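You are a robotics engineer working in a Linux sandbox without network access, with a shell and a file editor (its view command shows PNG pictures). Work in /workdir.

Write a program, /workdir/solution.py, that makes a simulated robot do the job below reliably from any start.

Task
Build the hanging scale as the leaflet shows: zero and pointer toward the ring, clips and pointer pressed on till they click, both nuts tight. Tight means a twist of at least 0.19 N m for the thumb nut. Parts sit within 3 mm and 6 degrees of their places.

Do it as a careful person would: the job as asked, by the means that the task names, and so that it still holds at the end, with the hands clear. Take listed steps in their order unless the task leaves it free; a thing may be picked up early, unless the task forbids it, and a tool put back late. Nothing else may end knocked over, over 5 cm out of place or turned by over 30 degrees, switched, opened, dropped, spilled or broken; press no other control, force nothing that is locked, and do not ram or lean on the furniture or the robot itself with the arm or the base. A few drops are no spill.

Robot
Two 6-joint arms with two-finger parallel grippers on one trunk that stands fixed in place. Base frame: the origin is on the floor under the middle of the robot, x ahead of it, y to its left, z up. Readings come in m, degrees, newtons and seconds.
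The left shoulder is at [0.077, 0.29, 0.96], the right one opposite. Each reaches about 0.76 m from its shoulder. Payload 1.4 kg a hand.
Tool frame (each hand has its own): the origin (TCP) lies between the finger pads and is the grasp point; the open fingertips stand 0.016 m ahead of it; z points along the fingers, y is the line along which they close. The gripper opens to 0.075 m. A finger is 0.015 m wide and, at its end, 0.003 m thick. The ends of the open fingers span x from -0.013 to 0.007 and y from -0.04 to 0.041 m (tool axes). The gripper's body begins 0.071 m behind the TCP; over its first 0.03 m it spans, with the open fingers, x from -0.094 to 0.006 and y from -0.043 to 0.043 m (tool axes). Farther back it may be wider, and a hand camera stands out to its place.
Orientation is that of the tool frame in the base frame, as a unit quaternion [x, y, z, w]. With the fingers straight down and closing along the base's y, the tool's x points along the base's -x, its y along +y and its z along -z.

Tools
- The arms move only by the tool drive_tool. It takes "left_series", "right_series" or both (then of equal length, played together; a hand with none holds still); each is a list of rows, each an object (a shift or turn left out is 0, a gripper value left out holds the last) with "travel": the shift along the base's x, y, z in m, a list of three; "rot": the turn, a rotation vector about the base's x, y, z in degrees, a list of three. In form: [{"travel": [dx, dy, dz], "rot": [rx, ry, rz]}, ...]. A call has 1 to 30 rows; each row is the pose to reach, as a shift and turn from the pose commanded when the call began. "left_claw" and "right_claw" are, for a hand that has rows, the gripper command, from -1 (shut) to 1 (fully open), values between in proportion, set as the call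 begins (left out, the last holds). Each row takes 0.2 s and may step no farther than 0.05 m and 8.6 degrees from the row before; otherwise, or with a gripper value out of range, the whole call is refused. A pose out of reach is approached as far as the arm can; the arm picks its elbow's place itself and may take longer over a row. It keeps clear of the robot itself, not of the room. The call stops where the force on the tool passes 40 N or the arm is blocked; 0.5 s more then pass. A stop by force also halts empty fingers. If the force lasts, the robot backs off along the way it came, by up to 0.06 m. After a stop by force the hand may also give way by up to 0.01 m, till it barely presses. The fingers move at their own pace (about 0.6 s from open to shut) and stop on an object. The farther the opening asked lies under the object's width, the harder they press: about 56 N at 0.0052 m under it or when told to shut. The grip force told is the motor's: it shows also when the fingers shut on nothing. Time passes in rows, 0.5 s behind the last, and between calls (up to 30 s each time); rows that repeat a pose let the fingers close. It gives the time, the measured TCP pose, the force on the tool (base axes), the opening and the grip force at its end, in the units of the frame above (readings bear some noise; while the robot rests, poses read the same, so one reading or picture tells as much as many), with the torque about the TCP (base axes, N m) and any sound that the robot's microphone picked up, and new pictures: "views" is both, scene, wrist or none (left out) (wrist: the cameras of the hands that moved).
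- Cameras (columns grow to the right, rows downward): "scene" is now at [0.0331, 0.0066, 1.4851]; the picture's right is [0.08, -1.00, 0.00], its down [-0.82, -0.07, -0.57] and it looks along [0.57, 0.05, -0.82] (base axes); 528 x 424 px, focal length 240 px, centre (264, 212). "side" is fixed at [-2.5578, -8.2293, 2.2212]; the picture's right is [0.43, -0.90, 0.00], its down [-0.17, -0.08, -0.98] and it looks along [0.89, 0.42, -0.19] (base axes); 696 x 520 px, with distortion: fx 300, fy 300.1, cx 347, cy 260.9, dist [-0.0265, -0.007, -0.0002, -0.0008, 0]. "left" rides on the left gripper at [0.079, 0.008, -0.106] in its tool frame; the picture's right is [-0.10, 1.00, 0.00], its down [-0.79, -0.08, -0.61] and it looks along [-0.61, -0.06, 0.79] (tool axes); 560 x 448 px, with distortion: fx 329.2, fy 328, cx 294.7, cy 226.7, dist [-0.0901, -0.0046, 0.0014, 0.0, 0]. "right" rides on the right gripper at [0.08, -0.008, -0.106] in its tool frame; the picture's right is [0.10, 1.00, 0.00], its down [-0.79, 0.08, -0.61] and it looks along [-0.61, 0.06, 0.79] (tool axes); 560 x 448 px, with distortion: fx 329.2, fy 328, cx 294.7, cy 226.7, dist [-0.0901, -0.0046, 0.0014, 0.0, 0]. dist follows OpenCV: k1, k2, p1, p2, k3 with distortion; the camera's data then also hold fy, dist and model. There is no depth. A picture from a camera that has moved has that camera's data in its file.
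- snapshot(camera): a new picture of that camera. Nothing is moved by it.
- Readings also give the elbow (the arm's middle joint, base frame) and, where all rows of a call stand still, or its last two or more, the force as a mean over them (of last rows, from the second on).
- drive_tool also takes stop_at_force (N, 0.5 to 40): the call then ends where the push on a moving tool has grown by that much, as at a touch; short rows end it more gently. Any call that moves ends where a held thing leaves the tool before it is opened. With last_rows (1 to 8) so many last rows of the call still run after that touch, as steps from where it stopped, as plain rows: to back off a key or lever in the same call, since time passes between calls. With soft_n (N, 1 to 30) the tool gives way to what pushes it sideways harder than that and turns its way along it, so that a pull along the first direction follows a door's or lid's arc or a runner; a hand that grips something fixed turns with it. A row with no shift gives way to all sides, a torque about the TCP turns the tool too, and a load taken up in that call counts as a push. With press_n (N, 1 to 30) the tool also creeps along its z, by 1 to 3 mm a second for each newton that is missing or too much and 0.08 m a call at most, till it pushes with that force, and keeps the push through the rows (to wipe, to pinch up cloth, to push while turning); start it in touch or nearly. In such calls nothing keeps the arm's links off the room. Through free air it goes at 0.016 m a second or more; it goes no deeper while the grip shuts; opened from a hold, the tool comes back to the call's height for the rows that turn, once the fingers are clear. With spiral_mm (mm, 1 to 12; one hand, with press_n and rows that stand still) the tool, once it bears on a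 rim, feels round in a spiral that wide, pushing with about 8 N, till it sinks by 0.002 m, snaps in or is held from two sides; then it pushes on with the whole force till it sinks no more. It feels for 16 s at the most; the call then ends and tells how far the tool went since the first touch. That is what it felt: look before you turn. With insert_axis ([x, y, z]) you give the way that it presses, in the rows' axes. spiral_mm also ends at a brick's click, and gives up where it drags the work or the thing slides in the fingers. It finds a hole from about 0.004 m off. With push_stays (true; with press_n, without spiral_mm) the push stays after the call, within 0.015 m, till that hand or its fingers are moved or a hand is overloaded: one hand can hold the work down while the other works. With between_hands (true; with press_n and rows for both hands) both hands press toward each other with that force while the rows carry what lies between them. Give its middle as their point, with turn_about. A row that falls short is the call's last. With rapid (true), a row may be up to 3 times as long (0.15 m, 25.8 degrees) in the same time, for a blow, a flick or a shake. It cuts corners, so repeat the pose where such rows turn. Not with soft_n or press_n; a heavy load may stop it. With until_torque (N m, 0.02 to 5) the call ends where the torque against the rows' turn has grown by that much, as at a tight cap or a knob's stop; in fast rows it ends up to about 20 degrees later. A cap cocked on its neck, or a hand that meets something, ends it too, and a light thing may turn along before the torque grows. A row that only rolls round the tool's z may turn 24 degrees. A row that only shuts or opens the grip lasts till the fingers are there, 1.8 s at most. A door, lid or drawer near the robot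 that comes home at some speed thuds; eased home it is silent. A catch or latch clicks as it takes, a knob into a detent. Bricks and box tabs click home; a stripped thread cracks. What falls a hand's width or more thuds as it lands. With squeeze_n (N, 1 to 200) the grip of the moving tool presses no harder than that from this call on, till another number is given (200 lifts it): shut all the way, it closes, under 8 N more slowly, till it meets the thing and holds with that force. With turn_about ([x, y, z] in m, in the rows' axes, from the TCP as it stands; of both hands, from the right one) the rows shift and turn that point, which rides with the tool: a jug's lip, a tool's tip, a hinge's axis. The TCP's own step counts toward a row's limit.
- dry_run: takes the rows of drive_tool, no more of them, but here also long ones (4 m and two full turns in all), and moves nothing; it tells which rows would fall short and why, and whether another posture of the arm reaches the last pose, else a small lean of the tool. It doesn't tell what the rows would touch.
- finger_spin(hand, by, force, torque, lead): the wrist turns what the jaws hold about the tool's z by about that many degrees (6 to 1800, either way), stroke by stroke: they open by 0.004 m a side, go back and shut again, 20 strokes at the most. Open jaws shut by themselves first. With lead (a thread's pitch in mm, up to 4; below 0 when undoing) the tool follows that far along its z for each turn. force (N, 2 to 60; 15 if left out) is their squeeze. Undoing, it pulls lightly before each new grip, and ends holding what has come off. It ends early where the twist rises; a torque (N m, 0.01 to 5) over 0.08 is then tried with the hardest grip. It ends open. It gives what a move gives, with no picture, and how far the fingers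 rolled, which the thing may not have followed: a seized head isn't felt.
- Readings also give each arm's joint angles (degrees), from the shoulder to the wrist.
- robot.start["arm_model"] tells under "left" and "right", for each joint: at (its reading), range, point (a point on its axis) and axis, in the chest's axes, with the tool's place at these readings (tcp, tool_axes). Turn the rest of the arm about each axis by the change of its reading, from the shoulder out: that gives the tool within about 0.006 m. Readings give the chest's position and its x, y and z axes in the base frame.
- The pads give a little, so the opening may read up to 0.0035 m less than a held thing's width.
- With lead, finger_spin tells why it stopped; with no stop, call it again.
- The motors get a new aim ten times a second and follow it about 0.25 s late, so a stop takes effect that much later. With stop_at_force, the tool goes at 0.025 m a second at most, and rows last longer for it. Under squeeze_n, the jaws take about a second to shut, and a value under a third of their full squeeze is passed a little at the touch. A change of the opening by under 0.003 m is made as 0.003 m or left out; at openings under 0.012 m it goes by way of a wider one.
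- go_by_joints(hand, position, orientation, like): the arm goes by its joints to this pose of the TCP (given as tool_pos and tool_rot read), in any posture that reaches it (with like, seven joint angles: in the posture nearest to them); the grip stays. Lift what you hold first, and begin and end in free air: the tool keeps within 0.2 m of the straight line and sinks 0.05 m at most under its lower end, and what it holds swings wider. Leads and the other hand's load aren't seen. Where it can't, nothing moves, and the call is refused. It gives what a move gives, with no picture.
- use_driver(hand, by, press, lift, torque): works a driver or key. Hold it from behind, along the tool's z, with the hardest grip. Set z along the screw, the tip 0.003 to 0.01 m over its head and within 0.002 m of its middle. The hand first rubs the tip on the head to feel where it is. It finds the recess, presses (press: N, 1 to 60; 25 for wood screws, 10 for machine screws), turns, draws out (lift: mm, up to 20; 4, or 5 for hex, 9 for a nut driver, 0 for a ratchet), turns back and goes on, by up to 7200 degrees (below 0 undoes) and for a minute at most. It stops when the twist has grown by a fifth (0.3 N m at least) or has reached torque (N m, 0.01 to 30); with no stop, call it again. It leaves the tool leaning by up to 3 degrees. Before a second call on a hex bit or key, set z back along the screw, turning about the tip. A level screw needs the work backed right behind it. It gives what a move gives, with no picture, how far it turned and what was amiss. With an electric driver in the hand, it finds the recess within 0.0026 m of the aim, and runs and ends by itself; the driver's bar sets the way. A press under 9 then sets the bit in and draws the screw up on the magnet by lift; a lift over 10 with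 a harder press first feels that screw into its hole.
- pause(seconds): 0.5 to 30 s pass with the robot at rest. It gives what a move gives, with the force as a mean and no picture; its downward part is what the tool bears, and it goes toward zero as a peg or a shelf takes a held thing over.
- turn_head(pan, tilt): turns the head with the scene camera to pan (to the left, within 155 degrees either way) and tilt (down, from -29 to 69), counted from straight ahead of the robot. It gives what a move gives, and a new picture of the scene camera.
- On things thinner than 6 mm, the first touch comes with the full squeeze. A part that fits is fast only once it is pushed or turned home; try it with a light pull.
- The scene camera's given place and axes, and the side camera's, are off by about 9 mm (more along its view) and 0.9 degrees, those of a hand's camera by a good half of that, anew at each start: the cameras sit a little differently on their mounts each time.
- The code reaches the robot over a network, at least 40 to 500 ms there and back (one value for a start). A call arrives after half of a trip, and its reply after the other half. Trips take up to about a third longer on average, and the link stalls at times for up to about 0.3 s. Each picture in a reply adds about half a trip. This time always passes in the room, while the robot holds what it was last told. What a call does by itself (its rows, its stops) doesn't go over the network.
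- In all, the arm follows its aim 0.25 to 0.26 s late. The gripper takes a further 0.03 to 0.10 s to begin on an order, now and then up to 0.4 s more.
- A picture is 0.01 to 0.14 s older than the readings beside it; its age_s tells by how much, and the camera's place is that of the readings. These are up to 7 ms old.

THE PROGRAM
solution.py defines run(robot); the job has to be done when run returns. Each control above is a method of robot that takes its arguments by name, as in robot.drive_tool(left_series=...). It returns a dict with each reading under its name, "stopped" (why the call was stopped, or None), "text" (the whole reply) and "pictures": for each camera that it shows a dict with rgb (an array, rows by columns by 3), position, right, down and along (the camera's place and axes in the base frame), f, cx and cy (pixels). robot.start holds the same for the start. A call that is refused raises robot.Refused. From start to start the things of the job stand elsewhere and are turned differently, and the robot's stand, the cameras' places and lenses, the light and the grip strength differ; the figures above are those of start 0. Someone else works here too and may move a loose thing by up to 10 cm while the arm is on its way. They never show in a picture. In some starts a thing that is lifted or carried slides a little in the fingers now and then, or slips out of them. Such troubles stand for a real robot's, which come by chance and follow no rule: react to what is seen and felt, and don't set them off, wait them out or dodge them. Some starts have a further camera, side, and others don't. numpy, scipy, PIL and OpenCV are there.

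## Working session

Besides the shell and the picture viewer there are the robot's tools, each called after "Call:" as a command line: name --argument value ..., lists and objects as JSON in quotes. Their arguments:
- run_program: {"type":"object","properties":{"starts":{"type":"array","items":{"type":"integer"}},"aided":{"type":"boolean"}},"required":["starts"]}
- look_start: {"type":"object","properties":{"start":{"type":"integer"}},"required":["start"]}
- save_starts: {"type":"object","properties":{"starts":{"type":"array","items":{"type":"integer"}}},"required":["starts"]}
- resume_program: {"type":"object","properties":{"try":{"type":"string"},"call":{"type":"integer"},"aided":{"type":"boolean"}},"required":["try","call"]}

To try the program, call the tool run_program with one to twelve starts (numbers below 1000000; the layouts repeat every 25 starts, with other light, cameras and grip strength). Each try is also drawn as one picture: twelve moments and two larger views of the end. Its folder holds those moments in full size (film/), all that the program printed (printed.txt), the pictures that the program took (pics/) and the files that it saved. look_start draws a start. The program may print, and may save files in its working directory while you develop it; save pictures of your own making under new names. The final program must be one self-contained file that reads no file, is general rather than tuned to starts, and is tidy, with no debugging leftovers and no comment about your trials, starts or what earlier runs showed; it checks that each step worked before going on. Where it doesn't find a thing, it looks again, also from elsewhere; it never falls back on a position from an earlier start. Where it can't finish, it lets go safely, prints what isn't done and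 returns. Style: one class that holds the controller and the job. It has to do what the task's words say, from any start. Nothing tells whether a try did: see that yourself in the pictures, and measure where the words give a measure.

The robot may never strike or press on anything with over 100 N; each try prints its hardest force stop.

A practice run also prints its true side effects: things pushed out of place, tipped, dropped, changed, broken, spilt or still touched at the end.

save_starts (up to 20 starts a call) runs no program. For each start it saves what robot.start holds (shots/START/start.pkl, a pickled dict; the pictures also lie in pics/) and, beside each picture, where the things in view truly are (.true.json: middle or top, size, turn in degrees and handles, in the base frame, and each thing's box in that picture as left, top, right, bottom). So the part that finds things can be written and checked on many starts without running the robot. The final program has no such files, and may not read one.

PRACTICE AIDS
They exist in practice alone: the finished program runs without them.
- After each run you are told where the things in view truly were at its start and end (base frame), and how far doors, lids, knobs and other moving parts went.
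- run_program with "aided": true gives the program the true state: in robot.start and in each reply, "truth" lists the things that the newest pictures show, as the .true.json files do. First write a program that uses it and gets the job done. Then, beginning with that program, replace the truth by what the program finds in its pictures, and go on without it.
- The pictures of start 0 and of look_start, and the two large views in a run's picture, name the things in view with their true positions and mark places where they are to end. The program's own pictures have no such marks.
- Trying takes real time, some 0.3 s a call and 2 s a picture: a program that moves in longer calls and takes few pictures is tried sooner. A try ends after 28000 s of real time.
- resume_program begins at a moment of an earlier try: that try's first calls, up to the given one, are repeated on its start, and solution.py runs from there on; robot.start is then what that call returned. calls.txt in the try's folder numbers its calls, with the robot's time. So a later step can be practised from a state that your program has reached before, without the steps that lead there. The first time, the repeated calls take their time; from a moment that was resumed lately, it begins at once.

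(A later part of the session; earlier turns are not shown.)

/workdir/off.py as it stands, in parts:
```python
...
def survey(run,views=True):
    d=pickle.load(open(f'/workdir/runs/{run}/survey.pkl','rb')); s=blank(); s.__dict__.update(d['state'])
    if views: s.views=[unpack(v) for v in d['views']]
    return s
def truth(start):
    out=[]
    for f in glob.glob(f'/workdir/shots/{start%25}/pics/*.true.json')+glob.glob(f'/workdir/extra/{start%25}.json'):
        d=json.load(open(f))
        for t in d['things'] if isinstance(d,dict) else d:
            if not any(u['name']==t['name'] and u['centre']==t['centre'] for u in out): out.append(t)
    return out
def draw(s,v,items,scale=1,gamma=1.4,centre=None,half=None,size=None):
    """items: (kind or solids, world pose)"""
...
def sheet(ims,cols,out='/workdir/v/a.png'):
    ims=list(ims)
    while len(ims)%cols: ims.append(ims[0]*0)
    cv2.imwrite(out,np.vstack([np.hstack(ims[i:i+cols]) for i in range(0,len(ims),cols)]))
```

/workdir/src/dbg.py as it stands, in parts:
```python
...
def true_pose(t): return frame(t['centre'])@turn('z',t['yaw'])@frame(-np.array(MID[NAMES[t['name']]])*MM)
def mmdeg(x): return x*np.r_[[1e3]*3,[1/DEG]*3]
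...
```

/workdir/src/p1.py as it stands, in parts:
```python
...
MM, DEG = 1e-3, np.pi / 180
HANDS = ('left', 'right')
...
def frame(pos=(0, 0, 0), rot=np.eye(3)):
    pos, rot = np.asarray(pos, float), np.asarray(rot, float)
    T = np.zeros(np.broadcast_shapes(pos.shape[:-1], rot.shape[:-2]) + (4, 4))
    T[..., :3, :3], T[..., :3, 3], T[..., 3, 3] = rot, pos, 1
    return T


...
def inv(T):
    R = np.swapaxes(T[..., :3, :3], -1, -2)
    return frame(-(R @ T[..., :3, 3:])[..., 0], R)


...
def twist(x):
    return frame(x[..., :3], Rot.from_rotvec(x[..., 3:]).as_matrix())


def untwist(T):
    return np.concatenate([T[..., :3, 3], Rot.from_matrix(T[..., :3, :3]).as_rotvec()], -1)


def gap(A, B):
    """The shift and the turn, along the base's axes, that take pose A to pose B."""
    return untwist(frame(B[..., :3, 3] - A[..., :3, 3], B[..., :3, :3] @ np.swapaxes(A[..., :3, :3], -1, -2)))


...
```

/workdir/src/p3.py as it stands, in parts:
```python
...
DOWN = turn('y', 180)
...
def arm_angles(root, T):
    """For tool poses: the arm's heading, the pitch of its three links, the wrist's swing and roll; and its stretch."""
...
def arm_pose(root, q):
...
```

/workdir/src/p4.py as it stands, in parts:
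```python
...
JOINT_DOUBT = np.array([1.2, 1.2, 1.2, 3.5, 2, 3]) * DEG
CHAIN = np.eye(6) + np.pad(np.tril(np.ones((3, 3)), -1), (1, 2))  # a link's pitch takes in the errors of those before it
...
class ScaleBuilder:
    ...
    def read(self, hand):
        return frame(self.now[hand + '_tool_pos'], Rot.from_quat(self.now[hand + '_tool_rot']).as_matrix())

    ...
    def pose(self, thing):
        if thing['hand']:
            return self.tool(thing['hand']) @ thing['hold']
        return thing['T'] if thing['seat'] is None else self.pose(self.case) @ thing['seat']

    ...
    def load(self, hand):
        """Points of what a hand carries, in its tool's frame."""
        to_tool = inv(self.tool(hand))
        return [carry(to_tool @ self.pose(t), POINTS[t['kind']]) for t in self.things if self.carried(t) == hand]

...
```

```bash
cd /workdir && cat src/p2.py src/p3.py
```

```text
# ---------------------------------------------------------------- the parts (mm; z up from their foot, y to the ring)

def crossbar():
    return [box(-41, 41, -5, 5, 0, 6, 'steel'), box(-9, 9, -9, 9, 0, 6.5, 'steel'), hole(0, 0, 6.5, 3.2),
            tube(-34, 0, 6, 15.5, 2, 'steel'), tube(34, 0, 6, 15.5, 2, 'steel')]


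def both_sides(make):
    return make(-1) + make(1)


SHAPES = {
    'case': [tube(0, 0, 0, 5.2, 85.3, 'blue'), tube(0, 0, 5.2, 24.3, 2.1, 'steel'),
             tube(0, 0, 5.2, 46.9, 85.3, 'blue', 81.7, (-84.5, 85.4)), tube(0, 0, 5.2, 46.9, 85.3, 'blue', 81.7, (94.6, 264.5)),
             tube(0, 52.1, 5.2, 17.3, 2.5, 'steel'), tube(0, -48, 5.2, 17.3, 2.5, 'steel')] + both_sides(lambda k: [
                 box(k * 84, k * 118, -12.3, 12.3, 40.7, 46.3, 'blue'), tube(k * 106, 0, 46.3, 65.5, 2.9, 'steel'),
                 tube(k * 57.9, 0, 5.2, 23, 5.7, 'steel'), tube(k * 57.9, 0, 23, 35.5, 2.9, 'steel'),
                 tube(k * 53.9, 53.9, 5.2, 42.9, 3.3, 'blue'), tube(k * 53.9, -53.9, 5.2, 42.9, 3.3, 'blue')]),
    'hook bar': crossbar() + [box(-4, 4, -52, 0, 0, 6, 'steel'), box(9.2, 16, 0, 69, 0, 6, 'steel'),
                              tube(0, -74, 1.2, 4.4, 17.4, 'steel', 11.7, (-135, 90))],
    'hanger': crossbar() + [box(-4, 4, 0, 51, 0, 6, 'steel'), tube(0, 68.1, 1, 6, 18.8, 'steel', 12)],
    'spring': [tube(0, 6.5, -33.7, 33.7, 6.55, 'black', lying=True)] + both_sides(
        lambda k: [tube(0, k * 50, 6.3, 6.5, 6.1, 'black', 4)]),
    'pinion': [tube(0, 0, 0, 10, 7.5, 'brass'), tube(0, 0, 10, 52.8, 5.7, 'brass'), tube(0, 0, 52.8, 60, 2.8, 'brass')],
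    'bridge': [box(-68, 68, -10, 10, 0, 5.5, 'zinc'), hole(0, 0, 5.5, 6.26), hole(-57.9, 0, 5.5, 3.1), hole(57.9, 0, 5.5, 3.1)],
    'clip': [tube(0, 0, 0, 12, 8, 'black')],
    'dial': [tube(0, 0, 0, 2, 80.5, 'paper'), tube(0, 0, 1.98, 2.02, 78, 'red', 75.3), tube(0, 0, 2, 10.4, 13.5, 'black', 6.8)],
    'pointer': [tube(0, 0, 0, 11.3, 7.8, 'red'), prism([(-3.6, 6), (3.6, 6), (0.8, 67), (-0.8, 67)], 0, 1.7, 'red'),
                prism([(-3.7, -6), (3.7, -6), (6.1, -24.9), (-6.1, -24.9)], 0, 1.7, 'red')],
    'cover': [tube(0, 0, 0, 26.4, 86.3, 'blue', 78), tube(0, 0, 26.4, 30, 83.3, 'blue', 76.8), tube(0, 0, 27.4, 27.5, 76.8, 'glass')]
    + both_sides(lambda k: [box(k * 84, k * 119, -12.2, 12.2, 0, 9.6, 'blue'), hole(k * 106, 0, 9.6, 3.35)]),
    'nut': [tube(0, 0, 0, 21, 5.7, 'brass'), tube(0, 0, 21, 33, 12.7, 'brass'), hole(0, 0, 0, 3.3)],
    'cradle': [box(-128, 128, -78, 78, 0, 18, 'wood')] + both_sides(lambda k: [
        tube(k * x, j * y, 18, z, 6, 'wood') for j in (-1, 1) for x, y, z in ((65, 65, 41), (101, 19, 62))]),
}
POINTS = {kind: corners(solids) for kind, solids in SHAPES.items()}
ROUND = ('pinion', 'clip', 'nut')
TWO_WAYS = ('spring', 'bridge', 'cover')

# Where each part sits in the case.
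SEATS = {kind: [frame(np.array(p) * MM) for p in places] for kind, places in {
    'hook bar': [(0, -48, 5.2)], 'hanger': [(0, 52.1, 5.2)], 'spring': [(-34, 2, 5.5), (34, 2, 5.5)],
    'pinion': [(0, 0, 5.2)], 'bridge': [(0, 0, 23)], 'clip': [(-57.9, 0, 29), (57.9, 0, 29)], 'dial': [(0, 0, 43)],
    'pointer': [(0, 0, 57)], 'cover': [(0, 0, 46.9)], 'nut': [(-106, 0, 56.5), (106, 0, 56.5)]}.items()}

# Where each part can be pinched: x, y, z, heading of the closing line, width, reach of the tips past that point, cost.
BAR = [(x, 0, 3.5, 90, 10, 2.5, abs(x) / 20) for x in (-22, -18, 18, 24)]
PINCHES = {
    'case': [(83.5 * np.cos(a * DEG), 83.5 * np.sin(a * DEG), 37, a, 3.7, 12, 0)
             for q in range(0, 360, 90) for a in (q + 22, q + 29, q + 62, q + 72)],
    'hook bar': BAR + [(12.4, y, 3.5, 0, 7.5, 2.5, np.hypot(y, 12) / 20) for y in (18, 26, 40, 58)]
    + [(0, -y, 3.5, 0, 8, 2.5, y / 20) for y in (18, 23, 45)],
    'hanger': BAR + [(0, y, 3.5, 0, 8, 2.5, y / 20) for y in (18, 42)] + [(0, 68, 3.5, a, 37.5, 2.5, 3.5) for a in (-45, 0, 45)],
    'spring': [(0, y, 6.5, 0, 13, 4.5, abs(y) / 20) for y in (-22, 0, 22)],
    'pinion': [(0, 0, 42, 0, 11.4, 9, 0)],
    'bridge': [(x, 0, 3.2, 90, 20, 2.2, abs(x) / 25) for x in (-50, -20, 0, 20, 50)],
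    'clip': [(0, 0, 6.5, 0, 16, 4.5, 0), (0, 0, 7, 0, 16, 2.5, 0.5)],
    'dial': [(0, 0, 6.8, a, 27, 3.3, 0) for a in range(0, 180, 15)],
    'pointer': [(0, 0, 6.8, a, 15.6, 3.6, abs(a) / 90) for a in range(-90, 90, 15)],
    'cover': [(x, 0, 5, 90, 24.4, 4, 0) for x in (-111, -104, 104, 111)],
    'nut': [(0, 0, 27, 0, 25.4, 6, 0)],
}


def alike(kind, T):
    """The poses of a part that can't be told from T. A round part on its side has its x axis level."""
    if kind in TWO_WAYS:
        return T @ turn('z', [0, 180])
    if kind not in ROUND:
        return T[None]
    if abs(T[2, 2]) > 0.94:
        return T @ turn('z', np.arange(0, 360, 15))
    return T @ turn('z', np.degrees(np.arctan2(-T[2, 0], T[2, 1])) + np.array([0, 180]))


# ---------------------------------------------------------------- the arm and its gripper

SHOULDER, UPPER, FORE, WRIST = 0.02, 0.264, 0.2523, 0.074
WRIST_CENTRE = np.array([-0.0437, 0, -0.1665])
TIP = np.array([0.0013, 0, 0.016])
FINGER = np.array([(16, -4, 2.9), (7.3, -12.9, 4.3), (-9.6, -24.3, 7.2), (-52, -53, 24.6)])  # z, back edge, thickness
DOWN = turn('y', 180)
UP = np.array([0, 0, 1.0])


def arm_angles(root, T):
    """For tool poses: the arm's heading, the pitch of its three links, the wrist's swing and roll; and its stretch."""
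    X, Z = T[..., :3, 0], T[..., :3, 2]
    W = T[..., :3, 3] + T[..., :3, :3] @ WRIST_CENTRE - root
    out = unit(W * (1, 1, 0))
    side = np.cross(UP, out)
    pitch = np.arctan2(Z[..., 2], (Z * out).sum(-1))
    cos, sin = np.cos(pitch), np.sin(pitch)
    axis = out * sin[..., None] - UP * cos[..., None]
    roll = np.arctan2((np.cross(axis, X) * Z).sum(-1), (axis * X).sum(-1))
    r, h = np.hypot(W[..., 0], W[..., 1]) - SHOULDER - WRIST * cos, W[..., 2] - WRIST * sin
    stretch, slope = np.hypot(r, h), np.arctan2(h, r)
    upper = slope + np.arccos(np.clip((stretch ** 2 + UPPER ** 2 - FORE ** 2) / (2 * stretch * UPPER), -1, 1))
    fore = slope - np.arccos(np.clip((stretch ** 2 + FORE ** 2 - UPPER ** 2) / (2 * stretch * FORE), -1, 1))
    swing = np.arcsin(np.clip((Z * side).sum(-1), -1, 1))
    return np.stack([np.arctan2(W[..., 1], W[..., 0]), upper, fore, pitch, swing, roll], -1), stretch


def arm_pose(root, q):
    cos, sin = np.cos(q)[..., None], np.sin(q)[..., None]
    out = cos[..., 0, :] * (1, 0, 0) + sin[..., 0, :] * (0, 1, 0)
    upper, fore, link = [out * cos[..., k, :] + UP * sin[..., k, :] for k in (1, 2, 3)]
    side = np.cross(UP, out)
    Z, axis = link * cos[..., 4, :] + side * sin[..., 4, :], np.cross(side, link)
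    X = axis * cos[..., 5, :] + np.cross(Z, axis) * sin[..., 5, :]
    R = np.stack([X, np.cross(Z, X), Z], -1)
    return frame(root + SHOULDER * out + UPPER * upper + FORE * fore + WRIST * link - R @ WRIST_CENTRE, R)


def finger_solids(hand, opening):
    half, k = opening / MM / 2, 1 if hand == 'left' else -1
    solids = both_sides(lambda k: [
        hull([(x, k * (half + y), z) for z, back, thick in FINGER[i:i + 2] for x in (6.6, back) for y in (0.2, thick)], 'hand')
        for i in range(3)] + [box(-70, 7, k * half, k * (half + 25), -64, -52, 'hand', False)])
    return solids + [box(-40, 8, k * (half + 25), k * (half - 38), -75, -62, 'hand', False),
                     box(-60, 3, -45, 45, -100, -72, 'hand', False)]


def crate(x0, x1, y0, y1, z0, z1, step):
    """Points on the faces of a box."""
    axes = [np.linspace(a, b, int(np.ceil(abs(b - a) / step)) + 1) for a, b in ((x0, x1), (y0, y1), (z0, z1))]
    p = np.stack(np.meshgrid(*axes), -1).reshape(-1, 3)
    return p[(p[:, :2] == (x0, y0)).any(1) | (p[:, :2] == (x1, y1)).any(1) | (z0 != z1) & ((p[:, 2] == z0) | (p[:, 2] == z1))]


def gripper_points(opening):
    """Points on the fingers, and with some margin on the gripper's body, its camera and the wrist."""
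    half, parts = opening / MM / 2, []
    for z in (16, 12, 7, 1, -5, -11, -18, -25, -33, -42, -52):
        back, thick = [np.interp(-z, -FINGER[:, 0], FINGER[:, k]) for k in (1, 2)]
        parts += [crate(back, 6.7, k * half, k * (half + thick), z, z, 5.5 if z > -20 else 8) for k in (1, -1)]
    wide = max(47, half + 29)
    parts += [crate(-97, 10, -wide, wide, -54, -100, 16), crate(62, 100, -24, 24, -86, -126, 14),
              crate(10, 62, -8, 8, -100, -100, 14), crate(-95, 8, -60, 60, -135, -200, 40)]
    return np.vstack(parts) * MM


# ---------------------------------------------------------------- heights over the bench

CELL, MAP_CORNER, MAP_SIZE = 1.5 * MM, np.array([-0.2, -0.95]), (900, 1270)


def disc(radius):
    return cv2.getStructuringElement(cv2.MORPH_ELLIPSE, (2 * radius + 1,) * 2)


def height_map(bodies, floor):
    H = np.full(MAP_SIZE, floor, np.float32)
    for block in sorted((carry(T, b) for solids, T in bodies for s in solids for b in s['blocks']), key=lambda b: b[:, 2].max()):
        outline = cv2.convexHull(np.rint((block[:, :2] - MAP_CORNER)[:, ::-1] / CELL * 8).astype(np.int32))
        cv2.fillConvexPoly(H, outline, float(max(block[:, 2].max(), floor)), shift=3)
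    return H


def cells(xy):
    ij = ((xy - MAP_CORNER.astype(xy.dtype)) / xy.dtype.type(CELL) + 0.5).astype(np.int32)
    return np.clip(ij[..., 0], 0, MAP_SIZE[0] - 1), np.clip(ij[..., 1], 0, MAP_SIZE[1] - 1)


def clearance(H, poses, points):
    """For each pose, the least height of its points over a height map."""
    out, points = np.empty(len(poses)), np.c_[points, np.ones(len(points))].astype(np.float32)
    for i in range(0, len(poses), 500):
        p = points @ np.swapaxes(poses[i:i + 500, :3], 1, 2).astype(np.float32)
        out[i:i + 500] = (p[..., 2] - H[cells(p[..., :2])]).min(1)
    return out


def make_grasps(kind):
    """The tool poses, in a part's frame, that pinch it without touching it elsewhere; with their widths and costs."""
    tumbles = kind in ('clip', 'nut')
    pitches = np.arange(-180, 180, 7.5) if tumbles else np.arange(-37.5, 61, 7.5)
    place = frame((0.5, 0, 0))
    own = height_map([(SHAPES[kind], place)], 0)
    tools, widths, costs = [], [], []
    for x, y, z, line, width, depth, cost in PINCHES[kind]:
        for way in (-90,) if kind in ROUND else (-90, 90):
            G = frame(np.array((x, y, z)) * MM) @ turn('z', line + way) @ turn('y', -pitches) @ DOWN @ frame(UP * depth * MM - TIP)
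            if not tumbles:
                sunk = (z - depth) * MM - (G @ (0.0067, 0, 0.016, 1))[:, 2].clip(max=(G @ (-0.004, 0, 0.016, 1))[:, 2])
                G[:, 2, 3] += np.maximum(sunk, 0) * (z < 10)
            if kind not in ROUND:
                G = G[clearance(own, place @ G, gripper_points((width + 7) * MM)) > 0.3 * MM]
            tools.append(G)
            widths += [width * MM] * len(G)
            costs += [cost] * len(G)
    return dict(tool=np.vstack(tools), width=np.array(widths), cost=np.array(costs, float))
```

```bash
cd /workdir && cat src/p4.py src/dbg.py build.py exp/survey.py off.py
```

```text
# ---------------------------------------------------------------- the robot and its job

SIGHT = np.array([-np.sin(19 * DEG), 0, np.cos(19 * DEG)])  # from a hand's camera, clear of the fingertips
LOOKS = np.array([turn('z', way) @ turn('y', -pitch) @ DOWN @ turn('z', roll)
                  for way in range(-90, 91, 15) for pitch in range(-20, 51, 10) for roll in (-50, -25, 0, 25, 50)])
JOINT_DOUBT = np.array([1.2, 1.2, 1.2, 3.5, 2, 3]) * DEG
CHAIN = np.eye(6) + np.pad(np.tril(np.ones((3, 3)), -1), (1, 2))  # a link's pitch takes in the errors of those before it
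SHUT = 4 * MM


class ScaleBuilder:
    def __init__(self, robot):
        self.robot, self.now = robot, robot.start
        self.root, self.given_mount, self.mount, self.finger_fit, self.offsets = {}, {}, {}, {}, {}
        for hand in HANDS:
            joints = robot.start['arm_model'][hand]['point']
            self.root[hand] = np.array([*joints[0][:2], joints[1][2]]) + robot.start['chest position']
            self.mount[hand] = self.given_mount[hand] = inv(self.read(hand)) @ make_view(robot.start['pictures'][hand])['read']
            self.offsets[hand] = np.zeros(6)
        self.bench = 0.74  # a bench's usual height, till it is measured
        self.things, self.marks, self.sightings, self.views = [], [], [], []
        self.grasps = {kind: make_grasps(kind) for kind in PINCHES}

    # ------------------------------------------------------------ where things are

    def read(self, hand):
        return frame(self.now[hand + '_tool_pos'], Rot.from_quat(self.now[hand + '_tool_rot']).as_matrix())

    def opening(self, hand):
        return self.now[hand + '_grip_width']

    def corrected(self, hand, T, way=1):
        """The true pose of a tool for its reading; with way -1, the reading for a true pose."""
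        return arm_pose(self.root[hand], arm_angles(self.root[hand], T)[0] + way * self.offsets[hand])

    def tool(self, hand):
        return self.corrected(hand, self.read(hand))

    def add(self, kind, T):
        self.things.append(dict(kind=kind, T=T, hand=None, hold=None, seat=None))
        return self.things[-1]

    def all(self, kind):
        return [thing for thing in self.things if thing['kind'] == kind]

    @property
    def case(self):
        return self.all('case')[0]

    def pose(self, thing):
        if thing['hand']:
            return self.tool(thing['hand']) @ thing['hold']
        return thing['T'] if thing['seat'] is None else self.pose(self.case) @ thing['seat']

    def carried(self, thing):
        return thing['hand'] or thing['seat'] is not None and self.case['hand']

    def terrain(self, without=()):
        """The heights of all that stands on the bench."""
        standing = [t for t in self.things if not self.carried(t) and not any(t is w for w in without)]
        return height_map([(SHAPES[t['kind']], self.pose(t)) for t in standing], self.bench + (0 if self.things else 0.09))

    # ------------------------------------------------------------ moving

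    def call(self, name, **arguments):
        self.now = getattr(self.robot, name)(**arguments)
        return self.now

    def strain(self, hand, T):
        """How awkward tool poses are for an arm; inf where it can't take them."""
        q, stretch = arm_angles(self.root[hand], T)
        way, upper, fore, pitch, swing, roll = np.moveaxis(np.degrees(q - self.offsets[hand]), -1, 0)
        wrist, roll = np.abs(fore - pitch - 13.8), np.abs(roll)
        can = (stretch < 0.513) & (upper - fore > 14) & (upper - fore < 145) & (wrist < 85) & (roll < 115)
        can &= (np.abs(swing) < 75) & (np.abs(way) < 95)
        cost = sum(np.maximum(x, 0) ** 2 for x in ((stretch - 0.45) / 0.04, (roll - 95) / 18, (wrist - 72) / 12, (0.25 - stretch) / 0.05))
        return np.where(can, cost, np.inf)

    def within_reach(self, hand, T):
        """Poses drawn in toward the shoulder as far as the elbow needs."""
        q = arm_angles(self.root[hand], T)[0]
        lack = np.maximum(14 * DEG - (q[..., 1] - q[..., 2]), 0) / 2
        q[..., 1] += lack
        q[..., 2] -= lack
        return arm_pose(self.root[hand], q)

    def drive(self, hand, path, opening=None, **options):
        """Leads the tool through true poses. Tells whether it went on to the end."""
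        goals = self.corrected(hand, np.array(path), -1)
        if opening is not None:
            options[hand + '_claw'] = float(np.clip(opening / 0.0375 - 1, -1, 1))
        for i in range(0, len(goals), 20):
            steps = gap(self.read(hand), goals[i:i + 20])
            rows = [dict(travel=s[:3].tolist(), rot=np.degrees(s[3:]).tolist()) for s in steps]
            if self.call('drive_tool', **{hand + '_series': rows}, **options)['stopped']:
                return False
        return True

    def straight(self, start, goal, step=0.025):
        x = gap(start, goal)
        n = int(max(length(x[:3]) / step, length(x[3:]) / (5 * DEG))) + 1
        x = np.outer(np.arange(1, n + 1) / n, x)
        return frame(start[:3, 3] + x[:, :3], Rot.from_rotvec(x[:, 3:]).as_matrix() @ start[:3, :3])

    def swing(self, hand, start, goal, step):
        """A path on which all joints turn evenly."""
        a, b = arm_angles(self.root[hand], np.array([start, goal]))[0]
        fine = arm_pose(self.root[hand], np.linspace(a, b, 41))
        x = gap(fine[:-1], fine[1:])
        rows = np.r_[0, np.cumsum(np.maximum(length(x[:, :3]) / step, length(x[:, 3:]) / (6.5 * DEG)))]
        u = np.interp(np.linspace(0, rows[-1], int(rows[-1]) + 2), rows, np.linspace(0, 1, 41))
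        return arm_pose(self.root[hand], a + u[:, None] * (b - a))

    def slide_to(self, hand, goal, step=0.025, **options):
        return self.drive(hand, self.within_reach(hand, self.straight(self.tool(hand), goal, step)), **options)

    def settle(self, hand, goal, close=0.5 * MM, tries=4):
        """Goes straight to a pose, and corrects till the readings agree."""
        for _ in range(tries):
            x = gap(self.tool(hand), goal)
            if length(x[:2]) < close and abs(x[2]) < 1.5 * close and length(x[3:]) < close / 0.06:
                break
            self.slide_to(hand, goal)

    def load(self, hand):
        """Points of what a hand carries, in its tool's frame."""
        to_tool = inv(self.tool(hand))
        return [carry(to_tool @ self.pose(t), POINTS[t['kind']]) for t in self.things if self.carried(t) == hand]

    def travel(self, hand, goal, opening=None):
        """Goes to a pose through free air: up as far as needed, over, and down."""
        H, start, load = cv2.dilate(self.terrain(), disc(8)), self.tool(hand), self.load(hand)
        points = np.vstack([gripper_points(w) for w in {self.opening(hand), opening or self.opening(hand)}] + load)
        step = 0.022 if load else 0.035
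        for level in min(start[2, 3], goal[2, 3]) + np.arange(0, 0.2, 0.012):
            a, b = [raised(T, max(0, level - T[2, 3])) for T in (start, goal)]
            over = self.swing(hand, *self.within_reach(hand, np.array([a, b])), step)
            if clearance(H, self.swing(hand, over[0], over[-1], 0.008), points).min() > 0.014:
                break
        up = self.straight(start, a, step) if a[2, 3] > start[2, 3] + MM else over[:0]
        down = [b, *self.straight(b, goal, step)] if b[2, 3] > goal[2, 3] + MM else []
        if not self.drive(hand, self.within_reach(hand, np.array([*up, *over, *down, goal])), opening):
            self.slide_to(hand, raised(self.tool(hand), 0.03))
            raise Setback('the arm met something on its way')

    def park(self, hand):
        side = np.sign(self.root[hand][1])
        rest = frame(self.root[hand] + (0.17, side * 0.13, 0)) @ turn('z', side * 35) @ DOWN
        if length(gap(self.tool(hand), rest)[:3]) > 0.04:
            self.travel(hand, rest)

    def make_way(self, hand):
        self.park(HANDS[1 - HANDS.index(hand)])

    # ------------------------------------------------------------ looking

    def look(self, hand):
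        view = make_view(self.robot.snapshot(camera=hand)['pictures'][hand])
        view.update(hand=hand, fingers=finger_solids(hand, self.opening(hand)), reading=view['read'] @ inv(self.given_mount[hand]))
        return view

    def camera(self, view):
        return self.corrected(view['hand'], view['reading']) @ self.mount[view['hand']]

    def scenery(self, view, without=()):
        """All that a view may show, as solids with their poses in the camera's frame."""
        to_camera = inv(self.camera(view))
        scene = [(view['fingers'], inv(self.mount[view['hand']]))]
        return scene + [(SHAPES[t['kind']], to_camera @ self.pose(t)) for t in self.things if not any(t is w for w in without)]

    def see(self, view, thing, errors, search=0, guess=None):
        """Fits a thing to a view; errors is what doubt() takes. The pose found is in the base frame."""
        C, T = self.camera(view), self.pose(thing) if guess is None else guess
        found = fit(view, SHAPES[thing['kind']], inv(C) @ T, doubt(T, *errors), self.scenery(view, [thing]),
                    (8, 5, 3, 2) if search else (4, 3, 2), search)
        return dict(found, seen=found['T'], T=C @ found['T'])

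    def vantages(self, hand, target, distance):
        """Tool poses from which a hand's camera sees a point, and their costs."""
        way = target - self.root[hand]
        tools = turn('z', np.degrees(np.arctan2(way[1], way[0]))) @ LOOKS
        tools[:, :3, 3] = target - tools[:, :3, :3] @ (self.mount[hand][:3, 3] + distance * SIGHT)
        cost = self.strain(hand, tools) + 6 * (1 + (tools[:, :3, :3] @ SIGHT)[:, 2])
        tools, cost = tools[np.isfinite(cost)], cost[np.isfinite(cost)]
        free = clearance(cv2.dilate(self.terrain(), disc(12)), tools, gripper_points(SHUT)) > 0.02
        return tools[free], cost[free]

    def look_at(self, hand, target, distance, unlike=(), novelty=1.5):
        """A view of a point with shut fingers, from a posture unlike those of the given views; None if there is none."""
        tools, cost = self.vantages(hand, np.array(target), distance)
        if not len(tools):
            return None
        earlier = [arm_angles(self.root[hand], view['reading'])[0] for view in unlike if view['hand'] == hand]
        if earlier:
            q = arm_angles(self.root[hand], tools)[0]
            cost = cost - novelty * length((q[:, None] - earlier) * (2, 2, 2, 2, 2, 1)).min(1)
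        self.make_way(hand)
        self.travel(hand, tools[cost.argmin()], SHUT)
        return self.look(hand)

    # ------------------------------------------------------------ learning the errors of the arms and cameras

    def find_fingers(self, view):
        """Tells from the open fingers how a hand's camera truly sits."""
        hand = view['hand']
        given = self.given_mount[hand]
        A = np.kron(np.eye(2), given[:3, :3])
        A[:3, 3:] = np.cross(given[:3, 3], given[:3, :3].T).T
        spread = A @ np.diag(np.square([0.004, 0.004, 0.005, 0.006, 0.006, 0.006])) @ A.T
        found = max((fit(view, view['fingers'], inv(given), spread, (), (10, 6, 4, 3, 2), 40, frame(UP * z) @ inv(given))
                     for z in (-0.008, 0, 0.008)), key=lambda found: found['share'])
        if found['share'] > 0.65:
            self.finger_fit[hand], self.mount[hand] = found, inv(found['T'])
        return hand in self.finger_fit

    def mark_case(self, height):
        """Begins to use the case, where it stands this high over the bench, as a mark to measure the arms by."""
        self.marks.append(dict(height=height, place=np.r_[self.case['T'][:2, 3], heading(self.case['T']) * DEG]))

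    def note_case(self, view, found):
        noise = 4 * found['cov'] + doubt(found['T'], 0.8, 0.8, 0.2, 0.2)
        self.sightings.append(dict(hand=view['hand'], q=arm_angles(self.root[view['hand']], view['reading'])[0], seen=found['seen'],
                                   weight=np.linalg.inv(np.linalg.cholesky(noise)), mark=len(self.marks) - 1))

    def calibrate(self):
        """Finds the joints' offsets, the cameras' mounts, the bench's height and the marks that agree with all sightings."""
        side, mark, q, seen, weight = [np.array([HANDS.index(s[k]) if k == 'hand' else s[k] for s in self.sightings])
                                       for k in ('hand', 'mark', 'q', 'seen', 'weight')]
        roots, heights = np.array([self.root[h] for h in HANDS])[side], np.array([m['height'] for m in self.marks])
        fingers = np.array([self.finger_fit[h]['T'] for h in HANDS])
        slack = np.array([np.linalg.cholesky(2 * self.finger_fit[h]['cov']) for h in HANDS])
        places = np.array([m['place'] for m in self.marks])

        def unpack(x):
            arms, place = x[:24].reshape(2, 2, 6), places + x[25:].reshape(-1, 3) * (0.01, 0.01, 0.05)
            bench = self.bench + 0.01 * x[24]
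            mounts = inv(fingers @ twist((slack @ arms[:, 1, :, None])[..., 0]))
            marks = frame(np.c_[place[:, :2], bench + heights]) @ turn('z', np.degrees(place[:, 2]))
            return (arms[:, 0] * JOINT_DOUBT) @ CHAIN.T, mounts, bench, place, marks

        def misses(x):
            offsets, mounts, _, _, marks = unpack(x)
            miss = untwist(inv(arm_pose(roots, q + offsets[side]) @ mounts[side] @ seen) @ marks[mark])
            miss = (weight @ miss[..., None])[..., 0]
            return np.r_[(miss / (1 + (miss ** 2).mean(1, keepdims=True) / 4) ** 0.25).ravel(), x[:24], x[24:] / 10]

        offsets, mounts, self.bench, place, marks = unpack(least_squares(misses, np.zeros(25 + places.size), max_nfev=25).x)
        self.offsets, self.mount, self.case['T'] = dict(zip(HANDS, offsets)), dict(zip(HANDS, mounts)), marks[-1]
        for m, p in zip(self.marks, place):
            m['place'] = p

    def measure_arm(self, hand, count):
        """Looks at the case from several postures of an arm and calibrates by them."""
        views = []
        for distance in ((0.3, 0.22, 0.34, 0.25) * 3)[:count]:
            view = self.look_at(hand, carry(self.case['T'], (0, 0, 0.03)), distance, views, 4)
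            if view is None:
                continue
            views.append(view)
            first = sum(s['hand'] == hand for s in self.sightings) < 2
            found = self.see(view, self.case, (25, 25, 6, 8) if first else (8, 8, 2, 2), 60 if first else 25)
            if found['share'] > 0.55 and found['count'] > 200:
                self.note_case(view, found)
                self.calibrate()
        return views


class Setback(Exception):
    """A step that didn't work out."""


import pickle, time, traceback, base64, zlib
np.set_printoptions(precision=2, suppress=True, linewidth=220)
LOG = open('log.txt', 'w')
def log(*a): print(*a, file=LOG, flush=True)
NAMES={'scale case':'case','ring hanger':'hanger','hook bar':'hook bar','coil spring':'spring','brass pinion':'pinion','bearing bridge':'bridge','push clip':'clip','thumb nut':'nut','scale pointer':'pointer','scale dial':'dial','glazed cover':'cover'}
MID={'case':(0,0,33),'hanger':(0,40.3,8.5),'hook bar':(0,-11.5,8.5),'spring':(0,0,6.5),'pinion':(0,0,30),'bridge':(0,0,3),'clip':(0,0,6),'nut':(0,0,16.5),'pointer':(0,21,6),'dial':(0,0,5.5),'cover':(0,0,15)}
def true_pose(t): return frame(t['centre'])@turn('z',t['yaw'])@frame(-np.array(MID[NAMES[t['name']]])*MM)
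def mmdeg(x): return x*np.r_[[1e3]*3,[1/DEG]*3]
def pack(view): return {k:(cv2.imencode('.png',v)[1] if k=='rgb' else v) for k,v in view.items() if k in('K','dist','rgb','read','hand','reading','opening')}
import sys,glob
# build.py [experiment file ...] -> solution.py
parts=sorted(glob.glob('src/p*.py'))+(['src/dbg.py']+sys.argv[1:] if sys.argv[1:] else ['src/end.py'])
open('solution.py','w').write(''.join(open(f).read() for f in parts))
compile(open('solution.py').read(),'solution.py','exec')
class Dev(ScaleBuilder):
    def look(s,hand):
        v=super().look(hand); v['opening']=s.opening(hand); s.views.append(v); return v
    def see(s,view,thing,*a,**k):
        f=super().see(view,thing,*a,**k); log('see',view['hand'],thing['kind'],round(f['share'],2),f['count'],mmdeg(gap(s.pose(thing),f['T']))); return f
def run(robot):
    s=Dev(robot); t0=time.process_time()
    for h in HANDS:
        s.park(h); ok=s.find_fingers(s.look(h)); log('fingers',ok,s.finger_fit.get(h,{}).get('share'),mmdeg(gap(s.given_mount[h],s.mount[h])))
    spots=[(0.42,0.1),(0.66,0.1),(0.68,0.42),(0.43,0.45)]
    for h,k in zip(HANDS,(1,-1)):
        for x,y in spots:
            v=s.look_at(h,(x,k*y,s.bench),0.38); log(h,x,y,v is not None, s.now[h+'_joint angles'])
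    T=true_pose([t for t in robot.start['truth'] if t['name']=='scale case'][0]); s.add('case',T); s.add('cradle',raised(T,-.018)); s.mark_case(.018)
    for h in HANDS: s.measure_arm(h,7)
    out=[*mmdeg(gap(T,s.case['T']))]; print(np.array(out),'bench',round(s.bench,4),len(s.sightings),'clock',s.now['clock'],'cpu',round(time.process_time()-t0))
    for h in HANDS:
        log(h,np.degrees(s.offsets[h]),mmdeg(gap(inv(s.finger_fit[h]['T']),s.mount[h])))
        e=np.array([mmdeg(gap(s.case['T'],arm_pose(s.root[h],x['q']+s.offsets[h])@s.mount[h]@x['seen'])) for x in s.sightings if x['hand']==h]); log(e.std(0))
    pickle.dump(dict(views=[pack(v) for v in s.views],state={k:getattr(s,k) for k in('root','given_mount','mount','finger_fit','offsets','bench','things','marks','sightings')}),open('survey.pkl','wb'))
import os,glob,json,sys
_cwd=os.getcwd()
exec(''.join(open(f).read() for f in sorted(glob.glob('/workdir/src/p*.py')))+open('/workdir/src/dbg.py').read().replace("open('log.txt', 'w')","sys.stdout"))
def unpack(v):
    v=dict(v); rgb=cv2.imdecode(v['rgb'],-1); R=v['read']
    w=make_view(dict(f=v['K'][0,0],fy=v['K'][1,1],cx=v['K'][0,2],cy=v['K'][1,2],dist=v['dist'],rgb=rgb,position=R[:3,3],right=R[:3,0],down=R[:3,1],along=R[:3,2]))
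    return dict(v,**w,fingers=finger_solids(v['hand'],v['opening']))
_G={}
def blank(cls=None):
    s=object.__new__(cls or ScaleBuilder)
    if not _G: _G.update({k:make_grasps(k) for k in PINCHES})
    s.grasps=_G; s.views=[]; return s
def survey(run,views=True):
    d=pickle.load(open(f'/workdir/runs/{run}/survey.pkl','rb')); s=blank(); s.__dict__.update(d['state'])
    if views: s.views=[unpack(v) for v in d['views']]
    return s
def truth(start):
    out=[]
    for f in glob.glob(f'/workdir/shots/{start%25}/pics/*.true.json')+glob.glob(f'/workdir/extra/{start%25}.json'):
        d=json.load(open(f))
        for t in d['things'] if isinstance(d,dict) else d:
            if not any(u['name']==t['name'] and u['centre']==t['centre'] for u in out): out.append(t)
    return out
def draw(s,v,items,scale=1,gamma=1.4,centre=None,half=None,size=None):
    """items: (kind or solids, world pose)"""
    im=(255*(v['rgb'][...,::-1]/255.)**(1/gamma)).astype(np.uint8); Ci=inv(v['camera'] if 'camera' in v else s.camera(v)); pts=[]
    items=[(SHAPES[k] if isinstance(k,str) else k,Ci@T) for k,T in items]
    for k,(solids,T) in enumerate(items):
        e=edges(v,solids,T,[it for j,it in enumerate(items) if j!=k]+[(v['fingers'],inv(s.mount[v['hand']]))],2.)
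        pts.append(project(v,carry(T,e['P'])) if e else np.zeros((0,2)))
    x0=y0=0
    if size:
        if centre is None:
            p=pts[0] if len(pts[0]) else np.array([[0,0],[560,448]]); centre=(p.max(0)+p.min(0))/2; half=half or int((p.max(0)-p.min(0)).max()/2+15)
        x0,y0=int(centre[0])-half,int(centre[1])-half
        im=cv2.copyMakeBorder(im,400,400,400,400,0)[y0+400:y0+400+2*half,x0+400:x0+400+2*half]; scale=size/(2*half)
        im=cv2.resize(im,(size,size),interpolation=cv2.INTER_CUBIC)
    else: im=cv2.resize(im,None,fx=scale,fy=scale,interpolation=cv2.INTER_CUBIC if scale>=1 else cv2.INTER_AREA)
    for k,uv in enumerate(pts):
        for u in ((uv-(x0,y0)+0.5)*scale-0.5).round().astype(int):
            if 0<=u[0]<im.shape[1] and 0<=u[1]<im.shape[0]: im[u[1],u[0]]=[(0,255,255),(255,0,255),(0,0,255),(255,255,0)][min(k,1+k%3)]
    return im[::-1,::-1].copy()
def sheet(ims,cols,out='/workdir/v/a.png'):
    ims=list(ims)
    while len(ims)%cols: ims.append(ims[0]*0)
    cv2.imwrite(out,np.vstack([np.hstack(ims[i:i+cols]) for i in range(0,len(ims),cols)]))
```

View /workdir/start0/pics/000_scene.png

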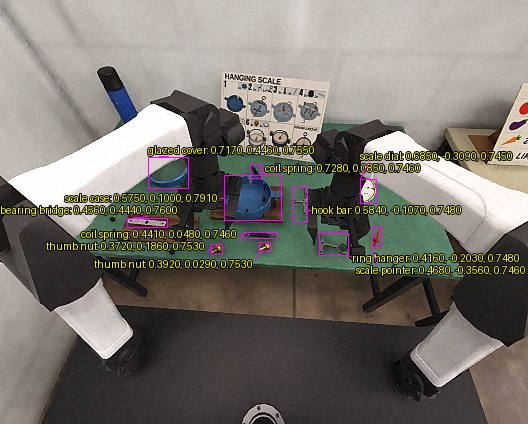

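```bash
cd /workdir && ls; ls v | head -30; cat > /tmp/a.py <<'E'
exec(open('/workdir/off.py').read())
s=survey('013_start0')
sheet([draw(s,v,[],0.7) for v in s.views[2:10]],4)
for t in truth(0): print(t['name'],t['centre'],t.get('size'),t.get('yaw'))
E
python /tmp/a.py
```

```text
base.py
build.py
calib.pkl
calib.py
calib2.py
caseT.pkl
crop.py
dev.py
exp
ffit.py
fitall.py
grid.py
kin.py
models.py
mont.py
off.py
params.pkl
pics
runs
shapefit.py
shots
showstep.py
solution.py
src
start0
t.py
tile.py
v
vis.py
a.png
b.png
c.png
mont.png
ring hanger [0.416, -0.203, 0.748] [0.082, 0.099, 0.018] 169.0
hook bar [0.584, -0.107, 0.748] [0.082, 0.161, 0.017] -85.0
coil spring [0.441, 0.048, 0.746] [0.013, 0.111, 0.013] -1.0
coil spring [0.728, 0.085, 0.746] [0.013, 0.111, 0.013] 120.0
brass pinion [0.47, 0.295, 0.778] [0.015, 0.015, 0.06] -90.0
bearing bridge [0.456, 0.444, 0.76] [0.136, 0.02, 0.006] -92.0
scale dial [0.685, -0.309, 0.745] [0.161, 0.161, 0.011] 174.0
glazed cover [0.717, 0.446, 0.755] [0.238, 0.172, 0.03] 55.0
scale pointer [0.468, -0.356, 0.746] [0.016, 0.092, 0.012] -115.0
push clip [0.358, 0.332, 0.746] [0.016, 0.016, 0.012] -82.0
thumb nut [0.372, 0.186, 0.753] [0.026, 0.026, 0.033] 129.0
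push clip [0.47, 0.582, 0.746] [0.016, 0.016, 0.012] -164.0
thumb nut [0.392, 0.029, 0.753] [0.026, 0.026, 0.033] 124.0
scale case [0.575, 0.1, 0.791] [0.236, 0.171, 0.066] -90.0
```

View /workdir/v/a.png

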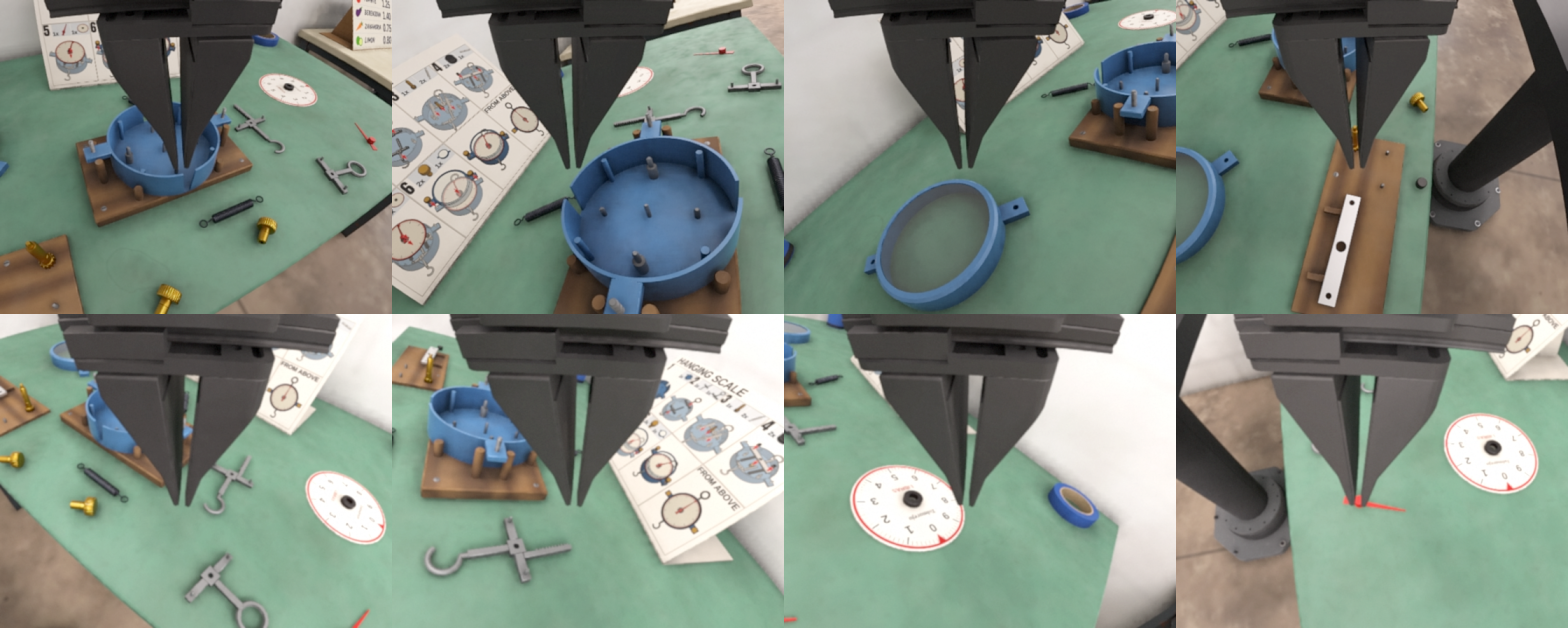

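```bash
cd /workdir
python - <<'E'
import re
p='/workdir/src/p4.py'; t=open(p).read()
t=t.replace("JOINT_DOUBT = np.array([1.2, 1.2, 1.2, 3.5, 2, 3]) * DEG","JOINT_DOUBT = np.array([0.6, 0.6, 0.6, 3.5, 2, 3]) * DEG")
t=t.replace("""        self.root, self.given_mount, self.mount, self.finger_fit, self.offsets = {}, {}, {}, {}, {}
""","""        self.given_root, self.root, self.given_mount, self.mount, self.finger_fit, self.offsets = {}, {}, {}, {}, {}, {}
""")
t=t.replace("""            self.root[hand] = np.array([*joints[0][:2], joints[1][2]]) + robot.start['chest position']
""","""            self.root[hand] = self.given_root[hand] = np.array([*joints[0][:2], joints[1][2]]) + robot.start['chest position']
""")
t=t.replace('''    def corrected(self, hand, T, way=1):
        """The true pose of a tool for its reading; with way -1, the reading for a true pose."""
        return arm_pose(self.root[hand], arm_angles(self.root[hand], T)[0] + way * self.offsets[hand])
''','''    def angles(self, hand, reading):
        return arm_angles(self.given_root[hand], reading)[0]

    def corrected(self, hand, reading):
        return arm_pose(self.root[hand], self.angles(hand, reading) + self.offsets[hand])

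    def as_read(self, hand, T):
        return arm_pose(self.given_root[hand], arm_angles(self.root[hand], T)[0] - self.offsets[hand])
''')
t=t.replace("goals = self.corrected(hand, np.array(path), -1)","goals = self.as_read(hand, np.array(path))")
t=t.replace("earlier = [arm_angles(self.root[hand], view['reading'])[0] for view","earlier = [self.angles(hand, view['reading']) for view")
t=t.replace("q=arm_angles(self.root[view['hand']], view['reading'])[0], seen","q=self.angles(view['hand'], view['reading']), seen")
open(p,'w').write(t)
E
cat > /tmp/a.py <<'E'
exec(open('/workdir/off.py').read())
runs=['013_start0','013_start5']+['014_start%d'%k for k in(1,2,3,9,17,18,21,22)]
rows=[]
for r in runs:
    s=survey(r,False); st=int(r.split('start')[1]); T=true_pose([t for t in truth(st) if t['name']=='scale case'][0])
    start=pickle.load(open(f'/workdir/shots/{st}/start.pkl','rb'))
    for h in HANDS:
        S=[x for x in s.sightings if x['hand']==h][1:]
        q=np.array([x['q'] for x in S]); seen=np.array([x['seen'] for x in S]); W=np.array([x['weight'] for x in S])
        F=s.finger_fit[h]; L=np.linalg.cholesky(2*F['cov'])
        def un(x): return (x[:6]*JOINT_DOUBT)@CHAIN.T, s.root[h]+x[6:9]*0.03, inv(F['T']@twist(L@x[9:15]))
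        def f(x):
            o,ro,m=un(x); miss=untwist(inv(arm_pose(ro,q+o)@m@seen)@T); miss=(W@miss[...,None])[...,0]
            return np.r_[(miss/(1+(miss**2).mean(1,keepdims=True)/4)**.25).ravel(),x]
        x=least_squares(f,np.zeros(15)).x; o,ro,m=un(x)
        R=frame(start[h+'_tool_pos'],Rot.from_quat(start[h+'_tool_rot']).as_matrix())
        k=1 if h=='left' else -1
        N=frame((0.3,k*0.13,1.0))@DOWN
        e=lambda R: mmdeg(gap(R,arm_pose(ro,arm_angles(s.root[h],R)[0]+o)))[:3]
        P=np.array([frame((x,k*y,z))@DOWN for x in np.arange(.2,.5,.05) for y in np.arange(0,.45,.05) for z in np.arange(.76,1.1,.05)])
        rows.append((np.array([e(p) for p in P])*(1,k,1)))
        print(r,h[0],x[:6]*JOINT_DOUBT/DEG,(ro-s.root[h])*1e3,'err@start',e(R))
rows=np.array(rows); sd=np.sqrt((rows**2).sum(2).mean(0)); i=np.argsort(sd)[:3]
for j in i: print(P[j][:3,3],sd[j],np.sqrt((rows[:,j]**2).mean(0)),rows[:,j].mean(0))
E
python /tmp/a.py
```

```text
013_start0 l [-0.2  -0.3  -0.36 -1.97  1.83  1.12] [ 7.16 -3.52  2.65] err@start [1.21 5.67 0.81]
013_start0 r [-0.36 -0.21 -0.36 -1.56  0.06  0.71] [ 5.07 -0.62  1.26] err@start [-0.82 -5.45  0.08]
013_start5 l [-0.27  0.2  -0.09  0.49  3.33  0.39] [-5.96 -7.1   0.76] err@start [-7.48  1.67  2.23]
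013_start5 r [ 0.08  0.23 -0.62  0.67 -1.45  2.79] [-3.04  1.94  2.01] err@start [-1.77  0.44  0.02]
014_start1 l [ 0.05 -0.59  0.51 -4.68  1.02 -0.47] [15.63 -1.01 -1.73] err@start [-1.08 -6.09  2.13]
014_start1 r [-0.68  0.2   0.02 -5.83  1.5   0.06] [21.42 -3.06 -3.33] err@start [-2.3  -7.29  3.34]
014_start2 l [ 0.56 -0.3  -0.22 -3.49 -1.52  1.38] [12.42  1.55  1.3 ] err@start [-0.85 -5.7   1.78]
014_start2 r [-0.35 -0.33 -0.23  5.95 -0.15 -1.23] [-28.58   2.14   6.11] err@start [-4.95  9.05  0.73]
014_start3 l [ 0.45 -0.09  0.04 -1.25 -0.61 -1.87] [2.99 1.97 0.99] err@start [-1.63 -1.68  1.5 ]
014_start3 r [-0.55 -0.27  0.2  -1.78  1.54 -1.44] [ 5.03 -2.62 -0.32] err@start [-1.58 -3.85  0.9 ]
014_start9 l [ 0.18 -0.33 -0.   -1.68  1.16  3.24] [ 4.79 -4.17  0.08] err@start [-3.25 -1.19  0.47]
014_start9 r [-0.08 -0.44  0.12 -2.15 -0.08 -1.44] [ 6.9  -1.2   1.61] err@start [-0.92 -5.19  1.72]
014_start17 l [ 0.15 -0.05 -0.75 -1.37  1.5  -0.78] [ 6.08 -3.86  3.29] err@start [-1.2   2.63  1.21]
014_start17 r [ 0.51 -0.41  0.09  2.95 -2.49  1.99] [-14.5    0.78   4.77] err@start [-4.72 -7.9   2.61]
014_start18 l [-0.08  0.32 -0.57  0.69  0.74 -2.61] [-0.96  0.33  2.03] err@start [-1.56  0.08  1.08]
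014_start18 r [-0.31  0.51 -0.09 -5.18 -1.1  -0.06] [14.35  3.75 -6.83] err@start [ -3.   -11.16  -1.04]
014_start21 l [-0.01 -0.15 -0.32 -3.    1.51 -4.01] [11.61  0.19  1.58] err@start [1.98 7.84 1.32]
014_start21 r [ 0.8  -0.25 -0.04 -1.01 -3.02  2.19] [3.29 0.01 2.18] err@start [ 3.17 -4.99  0.25]
014_start22 l [ 0.05  0.11 -0.05  2.23  0.52  1.43] [-10.9   -2.16   1.9 ] err@start [-4.76  5.86  1.32]
014_start22 r [-0.24 -0.15 -0.05 -0.45 -0.43 -0.34] [-0.51  2.    0.25] err@start [-0.66 -1.52 -0.59]
[ 0.4  -0.3   1.06] 3.55608468023144 [2.72 1.73 1.5 ] [-2.1   1.52  1.17]
[ 0.35 -0.3   1.06] 3.5801352245869666 [2.76 1.67 1.55] [-2.16  1.43  1.24]
[ 0.45 -0.3   1.01] 3.6256344388912747 [2.76 1.85 1.46] [-2.24  1.61  1.05]
```

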